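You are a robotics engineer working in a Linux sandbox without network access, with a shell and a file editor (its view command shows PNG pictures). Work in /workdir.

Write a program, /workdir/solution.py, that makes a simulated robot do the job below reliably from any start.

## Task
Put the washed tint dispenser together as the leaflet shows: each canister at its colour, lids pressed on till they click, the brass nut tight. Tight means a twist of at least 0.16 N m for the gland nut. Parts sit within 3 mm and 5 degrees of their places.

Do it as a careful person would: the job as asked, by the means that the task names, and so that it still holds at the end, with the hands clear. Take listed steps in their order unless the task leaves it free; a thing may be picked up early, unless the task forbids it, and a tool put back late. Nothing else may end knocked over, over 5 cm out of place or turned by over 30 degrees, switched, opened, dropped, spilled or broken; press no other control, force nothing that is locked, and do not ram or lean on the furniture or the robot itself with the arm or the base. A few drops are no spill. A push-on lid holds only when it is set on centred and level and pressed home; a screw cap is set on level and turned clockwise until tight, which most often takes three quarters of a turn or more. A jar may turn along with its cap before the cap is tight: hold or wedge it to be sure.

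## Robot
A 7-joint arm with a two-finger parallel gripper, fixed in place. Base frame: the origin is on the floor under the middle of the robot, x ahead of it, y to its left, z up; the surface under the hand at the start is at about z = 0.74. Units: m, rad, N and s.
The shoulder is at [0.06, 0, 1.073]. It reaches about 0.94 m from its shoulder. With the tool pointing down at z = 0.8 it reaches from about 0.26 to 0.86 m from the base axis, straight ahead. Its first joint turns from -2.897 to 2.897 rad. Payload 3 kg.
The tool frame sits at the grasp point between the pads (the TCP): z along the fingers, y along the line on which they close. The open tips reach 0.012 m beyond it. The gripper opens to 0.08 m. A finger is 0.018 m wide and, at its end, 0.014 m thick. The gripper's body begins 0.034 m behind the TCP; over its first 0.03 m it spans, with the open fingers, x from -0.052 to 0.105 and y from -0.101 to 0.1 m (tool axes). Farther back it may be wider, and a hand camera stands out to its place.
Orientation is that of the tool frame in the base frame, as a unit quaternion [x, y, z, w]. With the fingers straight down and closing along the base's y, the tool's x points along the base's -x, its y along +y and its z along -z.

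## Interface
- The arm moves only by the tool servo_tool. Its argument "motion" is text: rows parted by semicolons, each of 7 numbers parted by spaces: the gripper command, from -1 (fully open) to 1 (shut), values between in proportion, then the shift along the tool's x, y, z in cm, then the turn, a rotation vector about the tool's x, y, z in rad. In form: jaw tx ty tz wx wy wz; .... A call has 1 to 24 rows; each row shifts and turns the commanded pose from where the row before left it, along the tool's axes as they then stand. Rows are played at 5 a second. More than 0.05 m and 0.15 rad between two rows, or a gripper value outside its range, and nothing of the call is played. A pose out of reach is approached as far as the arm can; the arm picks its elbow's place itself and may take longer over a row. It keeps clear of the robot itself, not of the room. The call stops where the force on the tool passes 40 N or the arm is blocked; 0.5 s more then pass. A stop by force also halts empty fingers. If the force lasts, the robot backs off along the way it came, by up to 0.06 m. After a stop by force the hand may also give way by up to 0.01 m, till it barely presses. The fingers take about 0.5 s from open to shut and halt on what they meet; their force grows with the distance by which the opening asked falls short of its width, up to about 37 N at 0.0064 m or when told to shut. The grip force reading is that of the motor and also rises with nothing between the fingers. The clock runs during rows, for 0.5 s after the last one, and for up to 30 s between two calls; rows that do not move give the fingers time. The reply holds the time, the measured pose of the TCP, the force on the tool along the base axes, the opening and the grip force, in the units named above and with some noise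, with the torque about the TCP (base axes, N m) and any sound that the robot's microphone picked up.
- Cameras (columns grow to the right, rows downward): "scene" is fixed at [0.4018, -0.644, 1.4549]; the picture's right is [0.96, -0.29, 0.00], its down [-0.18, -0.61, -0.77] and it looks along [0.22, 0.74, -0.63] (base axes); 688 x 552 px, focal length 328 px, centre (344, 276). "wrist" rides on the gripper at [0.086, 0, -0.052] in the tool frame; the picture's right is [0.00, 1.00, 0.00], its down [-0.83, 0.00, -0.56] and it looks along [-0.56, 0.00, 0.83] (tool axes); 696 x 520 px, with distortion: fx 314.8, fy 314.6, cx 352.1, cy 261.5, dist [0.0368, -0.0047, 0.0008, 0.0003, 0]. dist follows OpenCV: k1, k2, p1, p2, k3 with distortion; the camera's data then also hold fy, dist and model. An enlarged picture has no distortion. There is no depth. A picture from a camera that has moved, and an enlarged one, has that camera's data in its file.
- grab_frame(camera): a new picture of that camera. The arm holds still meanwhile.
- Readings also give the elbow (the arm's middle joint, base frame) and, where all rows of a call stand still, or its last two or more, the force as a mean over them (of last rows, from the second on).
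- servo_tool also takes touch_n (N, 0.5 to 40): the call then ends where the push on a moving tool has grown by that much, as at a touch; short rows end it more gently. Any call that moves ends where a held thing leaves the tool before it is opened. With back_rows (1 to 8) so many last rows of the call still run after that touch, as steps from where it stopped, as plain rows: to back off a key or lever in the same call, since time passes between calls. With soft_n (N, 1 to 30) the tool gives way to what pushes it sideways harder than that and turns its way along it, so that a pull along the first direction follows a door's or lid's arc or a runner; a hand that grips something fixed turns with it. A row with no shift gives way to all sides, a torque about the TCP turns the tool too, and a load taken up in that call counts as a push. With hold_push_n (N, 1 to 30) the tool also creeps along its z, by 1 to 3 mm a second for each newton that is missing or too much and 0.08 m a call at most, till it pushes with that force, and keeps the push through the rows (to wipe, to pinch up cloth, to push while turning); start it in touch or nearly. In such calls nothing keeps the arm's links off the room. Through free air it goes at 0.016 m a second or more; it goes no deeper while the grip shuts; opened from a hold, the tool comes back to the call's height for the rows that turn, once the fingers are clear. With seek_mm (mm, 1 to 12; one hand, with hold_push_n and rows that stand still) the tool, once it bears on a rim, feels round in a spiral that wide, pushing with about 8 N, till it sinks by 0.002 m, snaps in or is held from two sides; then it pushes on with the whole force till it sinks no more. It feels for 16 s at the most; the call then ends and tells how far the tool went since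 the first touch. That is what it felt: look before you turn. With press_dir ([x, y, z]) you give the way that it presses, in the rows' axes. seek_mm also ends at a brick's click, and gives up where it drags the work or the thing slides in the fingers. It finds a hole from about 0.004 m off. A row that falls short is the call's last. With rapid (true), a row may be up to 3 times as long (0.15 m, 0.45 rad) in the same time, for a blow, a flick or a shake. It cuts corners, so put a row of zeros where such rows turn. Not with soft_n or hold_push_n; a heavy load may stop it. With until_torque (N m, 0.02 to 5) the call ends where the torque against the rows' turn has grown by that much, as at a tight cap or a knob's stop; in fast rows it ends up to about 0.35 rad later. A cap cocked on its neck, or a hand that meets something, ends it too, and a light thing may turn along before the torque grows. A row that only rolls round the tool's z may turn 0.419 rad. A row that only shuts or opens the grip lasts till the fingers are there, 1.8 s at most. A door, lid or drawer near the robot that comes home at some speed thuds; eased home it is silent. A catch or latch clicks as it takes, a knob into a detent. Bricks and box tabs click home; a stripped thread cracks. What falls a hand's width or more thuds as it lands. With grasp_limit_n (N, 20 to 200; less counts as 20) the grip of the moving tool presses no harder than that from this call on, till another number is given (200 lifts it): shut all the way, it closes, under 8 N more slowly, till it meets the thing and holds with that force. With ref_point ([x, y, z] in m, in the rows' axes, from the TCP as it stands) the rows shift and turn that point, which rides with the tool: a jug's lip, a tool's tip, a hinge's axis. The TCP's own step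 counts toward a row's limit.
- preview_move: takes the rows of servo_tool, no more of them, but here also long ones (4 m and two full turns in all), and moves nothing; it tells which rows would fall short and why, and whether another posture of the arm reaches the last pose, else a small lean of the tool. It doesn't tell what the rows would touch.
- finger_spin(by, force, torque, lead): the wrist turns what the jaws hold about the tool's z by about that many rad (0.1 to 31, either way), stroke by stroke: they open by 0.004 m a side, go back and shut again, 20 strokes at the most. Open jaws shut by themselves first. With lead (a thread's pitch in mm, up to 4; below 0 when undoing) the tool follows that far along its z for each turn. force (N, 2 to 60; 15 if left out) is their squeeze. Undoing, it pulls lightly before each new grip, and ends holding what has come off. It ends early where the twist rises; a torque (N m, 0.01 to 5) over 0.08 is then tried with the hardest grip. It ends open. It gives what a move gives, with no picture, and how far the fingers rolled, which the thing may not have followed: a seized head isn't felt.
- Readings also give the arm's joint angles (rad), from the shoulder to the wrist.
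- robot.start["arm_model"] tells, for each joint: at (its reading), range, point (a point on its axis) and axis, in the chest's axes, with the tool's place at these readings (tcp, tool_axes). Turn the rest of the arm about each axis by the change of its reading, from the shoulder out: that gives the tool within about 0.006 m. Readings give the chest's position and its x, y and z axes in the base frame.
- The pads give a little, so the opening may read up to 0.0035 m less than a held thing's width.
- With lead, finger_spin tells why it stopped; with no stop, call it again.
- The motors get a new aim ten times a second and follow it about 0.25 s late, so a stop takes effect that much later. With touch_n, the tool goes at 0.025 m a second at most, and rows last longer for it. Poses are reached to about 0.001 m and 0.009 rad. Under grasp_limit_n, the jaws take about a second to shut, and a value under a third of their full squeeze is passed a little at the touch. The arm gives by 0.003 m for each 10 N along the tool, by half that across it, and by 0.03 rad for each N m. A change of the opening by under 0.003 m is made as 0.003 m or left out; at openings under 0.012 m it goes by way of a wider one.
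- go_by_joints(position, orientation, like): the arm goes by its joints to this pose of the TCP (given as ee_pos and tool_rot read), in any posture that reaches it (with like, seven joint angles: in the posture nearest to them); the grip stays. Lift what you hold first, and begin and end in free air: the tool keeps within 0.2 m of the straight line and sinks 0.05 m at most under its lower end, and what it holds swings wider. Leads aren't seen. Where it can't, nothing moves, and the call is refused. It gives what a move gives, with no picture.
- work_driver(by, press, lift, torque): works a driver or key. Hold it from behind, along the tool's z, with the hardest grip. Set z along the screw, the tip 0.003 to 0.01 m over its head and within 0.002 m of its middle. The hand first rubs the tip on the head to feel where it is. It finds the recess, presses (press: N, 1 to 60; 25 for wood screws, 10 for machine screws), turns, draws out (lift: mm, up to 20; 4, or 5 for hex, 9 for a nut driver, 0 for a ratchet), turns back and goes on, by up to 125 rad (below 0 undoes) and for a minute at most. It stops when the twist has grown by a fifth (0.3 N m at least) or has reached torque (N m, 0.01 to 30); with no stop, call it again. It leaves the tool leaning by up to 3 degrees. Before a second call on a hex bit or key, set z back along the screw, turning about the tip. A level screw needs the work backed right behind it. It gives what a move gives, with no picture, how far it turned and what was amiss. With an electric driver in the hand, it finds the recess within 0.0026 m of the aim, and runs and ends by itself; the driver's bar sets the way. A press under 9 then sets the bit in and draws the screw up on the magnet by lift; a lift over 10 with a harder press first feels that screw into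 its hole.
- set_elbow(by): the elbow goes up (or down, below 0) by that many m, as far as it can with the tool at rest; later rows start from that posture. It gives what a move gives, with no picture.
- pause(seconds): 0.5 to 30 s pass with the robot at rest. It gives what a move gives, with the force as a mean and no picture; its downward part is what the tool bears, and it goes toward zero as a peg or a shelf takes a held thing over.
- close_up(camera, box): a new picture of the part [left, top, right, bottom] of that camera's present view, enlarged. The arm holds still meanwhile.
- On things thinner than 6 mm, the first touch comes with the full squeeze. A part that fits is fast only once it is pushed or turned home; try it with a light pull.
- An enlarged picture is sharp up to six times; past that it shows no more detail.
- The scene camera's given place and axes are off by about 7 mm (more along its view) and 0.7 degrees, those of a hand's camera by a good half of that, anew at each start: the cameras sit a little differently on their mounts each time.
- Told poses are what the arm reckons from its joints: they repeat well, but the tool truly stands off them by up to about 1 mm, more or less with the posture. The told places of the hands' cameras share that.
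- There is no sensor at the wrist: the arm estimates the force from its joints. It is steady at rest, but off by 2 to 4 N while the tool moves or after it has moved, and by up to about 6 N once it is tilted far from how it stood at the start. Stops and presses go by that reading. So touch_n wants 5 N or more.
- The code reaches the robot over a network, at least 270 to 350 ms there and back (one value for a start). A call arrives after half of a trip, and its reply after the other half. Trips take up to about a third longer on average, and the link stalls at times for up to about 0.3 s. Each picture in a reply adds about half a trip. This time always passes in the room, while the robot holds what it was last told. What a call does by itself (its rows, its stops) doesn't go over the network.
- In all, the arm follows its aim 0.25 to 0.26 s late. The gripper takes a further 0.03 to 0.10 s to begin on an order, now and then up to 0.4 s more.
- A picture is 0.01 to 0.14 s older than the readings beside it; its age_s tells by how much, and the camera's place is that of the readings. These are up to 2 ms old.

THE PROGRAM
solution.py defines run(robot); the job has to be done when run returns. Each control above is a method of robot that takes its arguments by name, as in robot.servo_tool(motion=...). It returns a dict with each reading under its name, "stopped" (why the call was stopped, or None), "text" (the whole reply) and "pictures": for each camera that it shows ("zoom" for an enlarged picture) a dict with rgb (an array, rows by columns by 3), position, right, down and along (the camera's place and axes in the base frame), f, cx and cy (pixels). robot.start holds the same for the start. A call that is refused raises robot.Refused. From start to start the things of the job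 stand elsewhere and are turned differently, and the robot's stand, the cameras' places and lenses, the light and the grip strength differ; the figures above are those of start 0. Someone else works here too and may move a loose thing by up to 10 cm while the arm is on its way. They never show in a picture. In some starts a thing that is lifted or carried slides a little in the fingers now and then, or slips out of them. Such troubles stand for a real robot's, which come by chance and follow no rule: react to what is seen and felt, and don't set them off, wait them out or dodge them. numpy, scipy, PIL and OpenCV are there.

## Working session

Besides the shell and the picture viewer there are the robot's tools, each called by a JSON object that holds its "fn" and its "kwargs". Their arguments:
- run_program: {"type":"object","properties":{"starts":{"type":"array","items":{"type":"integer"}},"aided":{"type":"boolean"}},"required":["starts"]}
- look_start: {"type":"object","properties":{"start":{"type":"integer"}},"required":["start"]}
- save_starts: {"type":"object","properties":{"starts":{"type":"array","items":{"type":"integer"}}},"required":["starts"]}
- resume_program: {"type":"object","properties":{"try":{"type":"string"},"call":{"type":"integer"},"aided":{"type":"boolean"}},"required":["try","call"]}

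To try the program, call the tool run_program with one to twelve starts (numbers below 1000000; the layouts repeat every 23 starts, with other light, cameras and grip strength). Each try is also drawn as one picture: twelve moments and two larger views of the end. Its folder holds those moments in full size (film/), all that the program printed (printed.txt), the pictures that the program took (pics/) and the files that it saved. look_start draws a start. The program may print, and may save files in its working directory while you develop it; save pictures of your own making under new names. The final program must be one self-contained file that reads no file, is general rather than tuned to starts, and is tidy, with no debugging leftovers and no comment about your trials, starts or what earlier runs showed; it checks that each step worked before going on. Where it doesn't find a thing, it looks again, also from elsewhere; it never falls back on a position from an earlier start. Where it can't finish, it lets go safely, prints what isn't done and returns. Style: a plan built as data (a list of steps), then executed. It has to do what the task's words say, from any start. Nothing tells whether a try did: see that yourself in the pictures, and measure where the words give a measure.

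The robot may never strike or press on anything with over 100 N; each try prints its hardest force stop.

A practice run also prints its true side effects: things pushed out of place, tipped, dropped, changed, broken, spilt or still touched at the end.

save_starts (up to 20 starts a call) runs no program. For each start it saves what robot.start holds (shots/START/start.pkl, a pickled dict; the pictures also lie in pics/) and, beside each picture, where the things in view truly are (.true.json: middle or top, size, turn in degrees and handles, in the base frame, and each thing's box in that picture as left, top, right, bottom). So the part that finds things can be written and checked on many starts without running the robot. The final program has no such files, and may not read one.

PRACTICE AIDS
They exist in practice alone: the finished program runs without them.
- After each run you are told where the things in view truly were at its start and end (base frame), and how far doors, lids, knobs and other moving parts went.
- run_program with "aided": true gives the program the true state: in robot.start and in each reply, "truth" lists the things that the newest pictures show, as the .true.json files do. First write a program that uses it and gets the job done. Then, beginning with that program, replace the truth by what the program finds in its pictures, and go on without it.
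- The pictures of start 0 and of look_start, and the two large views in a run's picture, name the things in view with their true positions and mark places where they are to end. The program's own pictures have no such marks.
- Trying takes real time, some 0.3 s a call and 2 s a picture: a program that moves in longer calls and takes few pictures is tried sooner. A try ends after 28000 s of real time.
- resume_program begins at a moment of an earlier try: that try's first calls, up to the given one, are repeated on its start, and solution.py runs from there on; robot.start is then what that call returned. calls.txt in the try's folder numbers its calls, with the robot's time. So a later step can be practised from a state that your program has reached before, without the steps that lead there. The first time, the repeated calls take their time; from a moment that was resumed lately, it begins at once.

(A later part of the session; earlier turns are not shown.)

{"fn": "run_program", "kwargs": {"starts": [9,12,17,22,23,33,36,42]}}

```text
start 9: the program ran to its end; ended at 1233 s after 737 calls; force stops 0; side effects: none; picture: runs/049_start9/film.png
truly, at the start (base frame, m): red tint canister middle [0.554, 0.708, 0.777], turned -116.0 degrees; stirring paddle middle [0.825, 0.222, 0.794], turned -78.0 degrees; yellow tint canister middle [0.475, 0.655, 0.777], turned 141.0 degrees; stirring paddle middle [0.601, 0.245, 0.794], turned 147.0 degrees; blue tint canister middle [0.493, 0.552, 0.777], turned -50.0 degrees; stirring paddle middle [0.604, 0.433, 0.794], turned -133.0 degrees; pump plunger middle [0.777, 0.321, 0.801], turned -67.0 degrees; canister lid middle [0.337, 0.437, 0.746], turned -21.0 degrees; canister lid middle [0.443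, 0.413, 0.746], turned 108.0 degrees; canister lid middle [0.556, 0.351, 0.746], turned 8.0 degrees; gland nut middle [0.663, 0.298, 0.747], turned -178.0 degrees
truly, at the end (base frame, m): red tint canister middle [0.603, 0.55, 0.822], turned 137.0 degrees; stirring paddle middle [0.708, 0.441, 0.844], turned -60.0 degrees; yellow tint canister middle [0.656, 0.497, 0.822], turned 146.0 degrees; stirring paddle middle [0.655, 0.496, 0.844], turned 171.0 degrees; blue tint canister middle [0.709, 0.443, 0.822], turned -14.0 degrees; stirring paddle middle [0.603, 0.55, 0.844], turned -116.0 degrees; pump plunger middle [0.761, 0.392, 0.841], turned -50.0 degrees; canister lid middle [0.709, 0.443, 0.858], turned -15.0 degrees; canister lid middle [0.656, 0.497, 0.858], turned 123.0 degrees; canister lid middle [0.603, 0.55, 0.858], turned 33.0 degrees; gland nut middle [0.762, 0.391, 0.852], turned -145.0 degrees; leaflet middle [0.863, 0.512, 0.873], turned -49.0 degrees; plunger holder middle [0.777, 0.321, 0.755], turned -66.0 degrees
truly, parts that move: light switch rocker turns from -7 (shut) to 7 (open) degrees: 7 at the start, 7 to 7 on the way, 7 at the end
paddle (yellow seat): it slipped out of the fingers

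start 12: the program ran to its end; ended at 1135 s after 653 calls; force stops 0; side effects: none; picture: runs/049_start12/film.png
truly, at the start (base frame, m): red tint canister middle [0.411, 0.564, 0.777], turned -121.0 degrees; stirring paddle middle [0.698, 0.113, 0.794], turned -150.0 degrees; yellow tint canister middle [0.5, 0.673, 0.777], turned -137.0 degrees; stirring paddle middle [0.463, 0.212, 0.794], turned 112.0 degrees; blue tint canister middle [0.476, 0.417, 0.777], turned -150.0 degrees; stirring paddle middle [0.599, 0.174, 0.794], turned 21.0 degrees; pump plunger middle [0.741, 0.192, 0.801], turned -13.0 degrees; canister lid middle [0.3, 0.381, 0.746], turned 172.0 degrees; canister lid middle [0.424, 0.314, 0.746], turned -175.0 degrees; canister lid middle [0.566, 0.362, 0.746], turned -139.0 degrees; gland nut middle [0.587, 0.262, 0.747], turned -175.0 degrees; short post middle [0.272, 0.562, 0.783], turned -45.0 degrees
truly, at the end (base frame, m): red tint canister middle [0.603, 0.478, 0.822], turned -137.0 degrees; stirring paddle middle [0.709, 0.372, 0.844], turned -131.0 degrees; yellow tint canister middle [0.656, 0.426, 0.822], turned -99.0 degrees; stirring paddle middle [0.656, 0.424, 0.844], turned 122.0 degrees; blue tint canister middle [0.71, 0.372, 0.822], turned -135.0 degrees; stirring paddle middle [0.603, 0.477, 0.844], turned 43.0 degrees; pump plunger middle [0.762, 0.321, 0.841], turned -2.0 degrees; canister lid middle [0.71, 0.372, 0.859], turned 174.0 degrees; canister lid middle [0.656, 0.426, 0.858], turned -150.0 degrees; canister lid middle [0.603, 0.478, 0.858], turned -118.0 degrees; gland nut middle [0.762, 0.32, 0.852], turned -143.0 degrees; plunger holder middle [0.741, 0.192, 0.755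], turned -13.0 degrees; leaflet middle [0.787, 0.547, 0.873], turned -41.0 degrees

start 17: the program ran to its end; ended at 1217 s after 674 calls; force stops 0; side effects: none; picture: runs/049_start17/film.png
truly, at the start (base frame, m): red tint canister middle [0.766, -0.05, 0.777], turned -171.0 degrees; stirring paddle middle [0.498, 0.229, 0.794], turned -145.0 degrees; yellow tint canister middle [0.828, -0.154, 0.777], turned 166.0 degrees; stirring paddle middle [0.428, 0.082, 0.794], turned 42.0 degrees; blue tint canister middle [0.629, 0.089, 0.777], turned -163.0 degrees; stirring paddle middle [0.529, 0.069, 0.794], turned -116.0 degrees; pump plunger middle [0.326, 0.042, 0.801], turned 173.0 degrees; canister lid middle [0.837, 0.061, 0.746], turned -50.0 degrees; canister lid middle [0.783, 0.286, 0.746], turned -60.0 degrees; canister lid middle [0.699, 0.171, 0.746], turned -99.0 degrees; gland nut middle [0.495, 0.14, 0.747], turned 168.0 degrees; light switch rocker middle [0.15, -0.334, 1.193], turned to 7.0 degrees (shut -7.0, open 7.0); leaflet middle [0.453, -0.19, 0.873], turned -179.0 degrees; plunger holder middle [0.326, 0.042, 0.755], turned 173.0 degrees
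truly, at the end (base frame, m): red tint canister middle [0.662, -0.015, 0.822], turned -168.0 degrees; stirring paddle middle [0.511, -0.016, 0.844], turned -174.0 degrees; yellow tint canister middle [0.588, -0.015, 0.822], turned 174.0 degrees; stirring paddle middle [0.587, -0.016, 0.844], turned -6.0 degrees; blue tint canister middle [0.512, -0.015, 0.822], turned 179.0 degrees; stirring paddle middle [0.66, -0.015, 0.844], turned -162.0 degrees; pump plunger middle [0.438, -0.015, 0.841], turned -180.0 degrees; canister lid middle [0.588, -0.015, 0.858], turned -34.0 degrees; canister lid middle [0.512, -0.015, 0.858], turned -83.0 degrees; canister lid middle [0.662, -0.015, 0.858], turned -116.0 degrees; gland nut middle [0.438, -0.015, 0.852], turned 162.0 degrees; leaflet middle [0.453, -0.19, 0.873], turned -179.0 degrees; plunger holder middle [0.326, 0.042, 0.755], turned 173.0 degrees
truly, parts that move: light switch rocker turns from -7 (shut) to 7 (open) degrees: 7 at the start, 7 to 7 on the way, 7 at the end
nut (barrel seat): it slipped out of the fingers

start 22: the program ran to its end; ended at 1783 s after 825 calls; force stops 0; side effects: none; picture: runs/049_start22/film.png
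truly, at the start (base frame, m): red tint canister middle [0.845, 0.065, 0.777], turned -156.0 degrees; stirring paddle middle [0.492, 0.265, 0.794], turned 130.0 degrees; yellow tint canister middle [0.792, -0.181, 0.777], turned 26.0 degrees; stirring paddle middle [0.381, -0.055, 0.794], turned 72.0 degrees; blue tint canister middle [0.755, 0.1, 0.777], turned -74.0 degrees; stirring paddle middle [0.366, 0.243, 0.794], turned -163.0 degrees; pump plunger middle [0.442, 0.082, 0.801], turned -161.0 degrees; canister lid middle [0.856, 0.193, 0.746], turned -144.0 degrees; canister lid middle [0.569, 0.224, 0.746], turned 96.0 degrees; canister lid middle [0.542, 0.12, 0.746], turned -102.0 degrees; gland nut middle [0.445, 0.157, 0.747], turned -85.0 degrees; leaflet middle [0.492, -0.23, 0.873], turned -177.0 degrees; light switch rocker middle [0.15, -0.334, 1.193], turned to 7.0 degrees (shut -7.0, open 7.0); plunger holder middle [0.442, 0.082, 0.755], turned -161.0 degrees
truly, at the end (base frame, m): red tint canister middle [0.662, -0.016, 0.822], turned -178.0 degrees; stirring paddle middle [0.492, 0.265, 0.794], turned 130.0 degrees; yellow tint canister middle [0.587, -0.016, 0.822], turned -119.0 degrees; stirring paddle middle [0.687, 0.185, 0.794], turned 125.0 degrees; blue tint canister middle [0.512, -0.014, 0.822], turned -76.0 degrees; stirring paddle middle [0.366, 0.243, 0.794], turned -163.0 degrees; pump plunger middle [0.442, 0.082, 0.801], turned -161.0 degrees; canister lid middle [0.856, 0.193, 0.746], turned -144.0 degrees; canister lid middle [0.569, 0.224, 0.746], turned 96.0 degrees; canister lid middle [0.542, 0.12, 0.746], turned -102.0 degrees; gland nut middle [0.445, 0.157, 0.747], turned -85.0 degrees; short post middle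 [0.955, 0.16, 0.783], turned -180.0 degrees; short post middle [0.955, 0.1, 0.783], turned -180.0 degrees; long post middle [0.955, 0.04, 0.811], turned -180.0 degrees; plunger holder middle [0.442, 0.082, 0.755], turned -161.0 degrees; post holder middle [0.955, 0.07, 0.75], turned 180.0 degrees
truly, parts that move: light switch rocker turns from -7 (shut) to 7 (open) degrees: 7 at the start, 7 to 7 on the way, 7 at the end
red canister (red seat): it slipped out of the fingers
red canister (red seat): it slipped out of the fingers
paddle (red seat): it would not go in
paddle (red seat): it would not go in
paddle (red seat): it would not go in
paddle (red seat): it would not go in
paddle (red seat): it would not go in
paddle (red seat): it would not go in
paddle (red seat): it would not go in
paddle (red seat): it would not go in
paddle (red seat): it would not go in
paddle (red seat): it would not go in
Stopped: it failed again and again. Not done: paddle (red seat), paddle (yellow seat), paddle (blue seat), lid (red seat), lid (yellow seat), lid (blue seat), plunger (barrel seat), nut (barrel seat).

start 23: the program ran to its end; ended at 1208 s after 662 calls; force stops 0; side effects: none; picture: runs/049_start23/film.png
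truly, at the start (base frame, m): red tint canister middle [0.372, 0.68, 0.777], turned -136.0 degrees; stirring paddle middle [0.534, 0.246, 0.794], turned -114.0 degrees; yellow tint canister middle [0.526, 0.726, 0.777], turned -59.0 degrees; stirring paddle middle [0.607, 0.174, 0.794], turned 129.0 degrees; blue tint canister middle [0.459, 0.591, 0.777], turned -51.0 degrees; stirring paddle middle [0.624, 0.392, 0.794], turned 119.0 degrees; pump plunger middle [0.797, 0.285, 0.801], turned -48.0 degrees; canister lid middle [0.324, 0.446, 0.746], turned -103.0 degrees; canister lid middle [0.469, 0.309, 0.746], turned 113.0 degrees; canister lid middle [0.506, 0.423, 0.746], turned 40.0 degrees; gland nut middle [0.466, 0.48, 0.747], turned -33.0 degrees; short post middle [0.237, 0.668, 0.783], turned -45.0 degrees
truly, at the end (base frame, m): red tint canister middle [0.568, 0.584, 0.822], turned -153.0 degrees; stirring paddle middle [0.622, 0.532, 0.844], turned -99.0 degrees; yellow tint canister middle [0.622, 0.532, 0.822], turned 24.0 degrees; stirring paddle middle [0.675, 0.477, 0.844], turned 146.0 degrees; blue tint canister middle [0.674, 0.478, 0.822], turned -10.0 degrees; stirring paddle middle [0.569, 0.583, 0.844], turned 135.0 degrees; pump plunger middle [0.727, 0.426, 0.841], turned 13.0 degrees; canister lid middle [0.622, 0.532, 0.858], turned -79.0 degrees; canister lid middle [0.674, 0.478, 0.858], turned 136.0 degrees; canister lid middle [0.568, 0.584, 0.858], turned 53.0 degrees; gland nut middle [0.726, 0.426, 0.852], turned -27.0 degrees; leaflet middle [0.86, 0.586, 0.873], turned -52.0 degrees; plunger holder middle [0.797, 0.285, 0.755], turned -48.0 degrees

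start 33: the program ran to its end; ended at 1106 s after 629 calls; force stops 0; side effects: none; picture: runs/049_start33/film.png
truly, at the start (base frame, m): red tint canister middle [0.305, 0.527, 0.777], turned -48.0 degrees; stirring paddle middle [0.434, 0.246, 0.794], turned 22.0 degrees; yellow tint canister middle [0.442, 0.657, 0.777], turned -134.0 degrees; stirring paddle middle [0.698, 0.273, 0.794], turned 145.0 degrees; blue tint canister middle [0.384, 0.591, 0.777], turned -124.0 degrees; stirring paddle middle [0.583, 0.261, 0.794], turned 154.0 degrees; pump plunger middle [0.753, 0.397, 0.801], turned -39.0 degrees; canister lid middle [0.316, 0.661, 0.746], turned -45.0 degrees; canister lid middle [0.253, 0.458, 0.746], turned -162.0 degrees; canister lid middle [0.424, 0.496, 0.746], turned -135.0 degrees; gland nut middle [0.501, 0.332, 0.747], turned 76.0 degrees; short post middle [0.166, 0.668, 0.783], turned -45.0 degrees; long post middle [0.251, 0.753, 0.811], turned -45.0 degrees; short post middle [0.209, 0.711, 0.783], turned -45.0 degrees; long post middle [0.293, 0.795, 0.811], turned -45.0 degrees
truly, at the end (base frame, m): red tint canister middle [0.497, 0.585, 0.822], turned -61.0 degrees; stirring paddle middle [0.55, 0.531, 0.844], turned 38.0 degrees; yellow tint canister middle [0.55, 0.532, 0.822], turned -131.0 degrees; stirring paddle middle [0.602, 0.477, 0.844], turned 164.0 degrees; blue tint canister middle [0.603, 0.478, 0.822], turned -159.0 degrees; stirring paddle middle [0.497, 0.584, 0.844], turned -176.0 degrees; pump plunger middle [0.656, 0.426, 0.841], turned -36.0 degrees; canister lid middle [0.55, 0.532, 0.858], turned -52.0 degrees; canister lid middle [0.603, 0.478, 0.858], turned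 -165.0 degrees; canister lid middle [0.497, 0.585, 0.858], turned -113.0 degrees; gland nut middle [0.655, 0.426, 0.852], turned 104.0 degrees; plunger holder middle [0.753, 0.397, 0.755], turned -39.0 degrees; leaflet middle [0.651, 0.694, 0.873], turned -39.0 degrees
truly, parts that move: light switch rocker turns from -7 (shut) to 7 (open) degrees: 7 at the start, 7 to 7 on the way, 7 at the end

start 36: the program ran to its end; ended at 1360 s after 690 calls; force stops 0; side effects: none; picture: runs/049_start36/film.png
truly, at the start (base frame, m): red tint canister middle [0.823, -0.027, 0.777], turned -109.0 degrees; stirring paddle middle [0.323, 0.006, 0.794], turned 31.0 degrees; yellow tint canister middle [0.806, -0.188, 0.777], turned -71.0 degrees; stirring paddle middle [0.429, 0.305, 0.794], turned -60.0 degrees; blue tint canister middle [0.762, 0.075, 0.777], turned -161.0 degrees; stirring paddle middle [0.415, 0.047, 0.794], turned 120.0 degrees; pump plunger middle [0.438, 0.16, 0.801], turned -159.0 degrees; canister lid middle [0.72, 0.251, 0.746], turned -14.0 degrees; canister lid middle [0.74, 0.162, 0.746], turned -4.0 degrees; canister lid middle [0.643, 0.13, 0.746], turned 101.0 degrees; gland nut middle [0.476, 0.086, 0.747], turned -180.0 degrees; light switch rocker middle [0.15, -0.334, 1.193], turned to 7.0 degrees (shut -7.0, open 7.0); leaflet middle [0.514, -0.217, 0.873], turned 172.0 degrees
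truly, at the end (base frame, m): red tint canister middle [0.662, -0.015, 0.822], turned -109.0 degrees; stirring paddle middle [0.323, 0.006, 0.794], turned 31.0 degrees; yellow tint canister middle [0.774, -0.305, 0.765], turned 42.0 degrees; stirring paddle middle [0.429, 0.305, 0.794], turned -60.0 degrees; blue tint canister middle [0.762, 0.075, 0.777], turned -161.0 degrees; stirring paddle middle [0.415, 0.047, 0.794], turned 120.0 degrees; pump plunger middle [0.438, 0.16, 0.801], turned -159.0 degrees; canister lid middle [0.72, 0.251, 0.746], turned -14.0 degrees; canister lid middle [0.74, 0.162, 0.746], turned -4.0 degrees; canister lid middle [0.643, 0.13, 0.746], turned 101.0 degrees; gland nut middle [0.476, 0.086, 0.747], turned -180.0 degrees; long post middle [0.955, -0.02, 0.811], turned -180.0 degrees; long post middle [0.955, 0.04, 0.811], turned -180.0 degrees; short post middle [0.955, 0.1, 0.783], turned -180.0 degrees; header sign middle [1.021, -0.15, 0.78], turned -180.0 degrees; post holder middle [0.955, 0.07, 0.75], turned 180.0 degrees
truly, parts that move: light switch rocker turns from -7 (shut) to 7 (open) degrees: 7 at the start, 7 to 7 on the way, 7 at the end
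yellow canister (yellow seat): it slipped out of the fingers
yellow canister (yellow seat): it was not found
yellow canister (yellow seat): it was not found
yellow canister (yellow seat): it was not found
yellow canister (yellow seat): it was not found
yellow canister (yellow seat): it was not found
yellow canister (yellow seat): it was not found
yellow canister (yellow seat): it was not found
yellow canister (yellow seat): it was not found
yellow canister (yellow seat): it was not found
Stopped: it failed again and again. Not done: yellow canister (yellow seat), blue canister (blue seat), paddle (red seat), paddle (yellow seat), paddle (blue seat), lid (red seat), lid (yellow seat), lid (blue seat), plunger (barrel seat), nut (barrel seat).

start 42: the program ran to its end; ended at 949 s after 522 calls; force stops 0; side effects: none; picture: runs/049_start42/film.png
truly, at the start (base frame, m): red tint canister middle [0.658, 0.113, 0.777], turned -169.0 degrees; stirring paddle middle [0.523, -0.182, 0.794], turned 57.0 degrees; yellow tint canister middle [0.891, 0.138, 0.777], turned -146.0 degrees; stirring paddle middle [0.454, -0.32, 0.794], turned -107.0 degrees; blue tint canister middle [0.764, 0.062, 0.777], turned 179.0 degrees; stirring paddle middle [0.595, -0.175, 0.794], turned 66.0 degrees; pump plunger middle [0.729, -0.386, 0.801], turned -65.0 degrees; canister lid middle [0.455, 0.149, 0.746], turned 169.0 degrees; canister lid middle [0.563, 0.028, 0.746], turned 49.0 degrees; canister lid middle [0.402, -0.034, 0.746], turned 92.0 degrees; gland nut middle [0.561, -0.083, 0.747], turned -19.0 degrees; short post middle [0.54, 0.255, 0.783], turned -90.0 degrees; short post middle [0.6, 0.255, 0.783], turned -90.0 degrees; long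 post middle [0.66, 0.255, 0.811], turned -90.0 degrees
truly, at the end (base frame, m): 
truly, parts that move: light switch rocker turns from -7 (shut) to 7 (open) degrees: 7 at the start, 7 to 7 on the way, 7 at the end
yellow canister (yellow seat): it slipped out of the fingers
yellow canister (yellow seat): it was not found
yellow canister (yellow seat): it was not found
yellow canister (yellow seat): it was not found
yellow canister (yellow seat): it was not found
yellow canister (yellow seat): it was not found
yellow canister (yellow seat): it was not found
yellow canister (yellow seat): it was not found
yellow canister (yellow seat): it was not found
yellow canister (yellow seat): it was not found
Stopped: it failed again and again. Not done: yellow canister (yellow seat), blue canister (blue seat), paddle (red seat), paddle (yellow seat), paddle (blue seat), lid (red seat), lid (yellow seat), lid (blue seat), plunger (barrel seat), nut (barrel seat).
```

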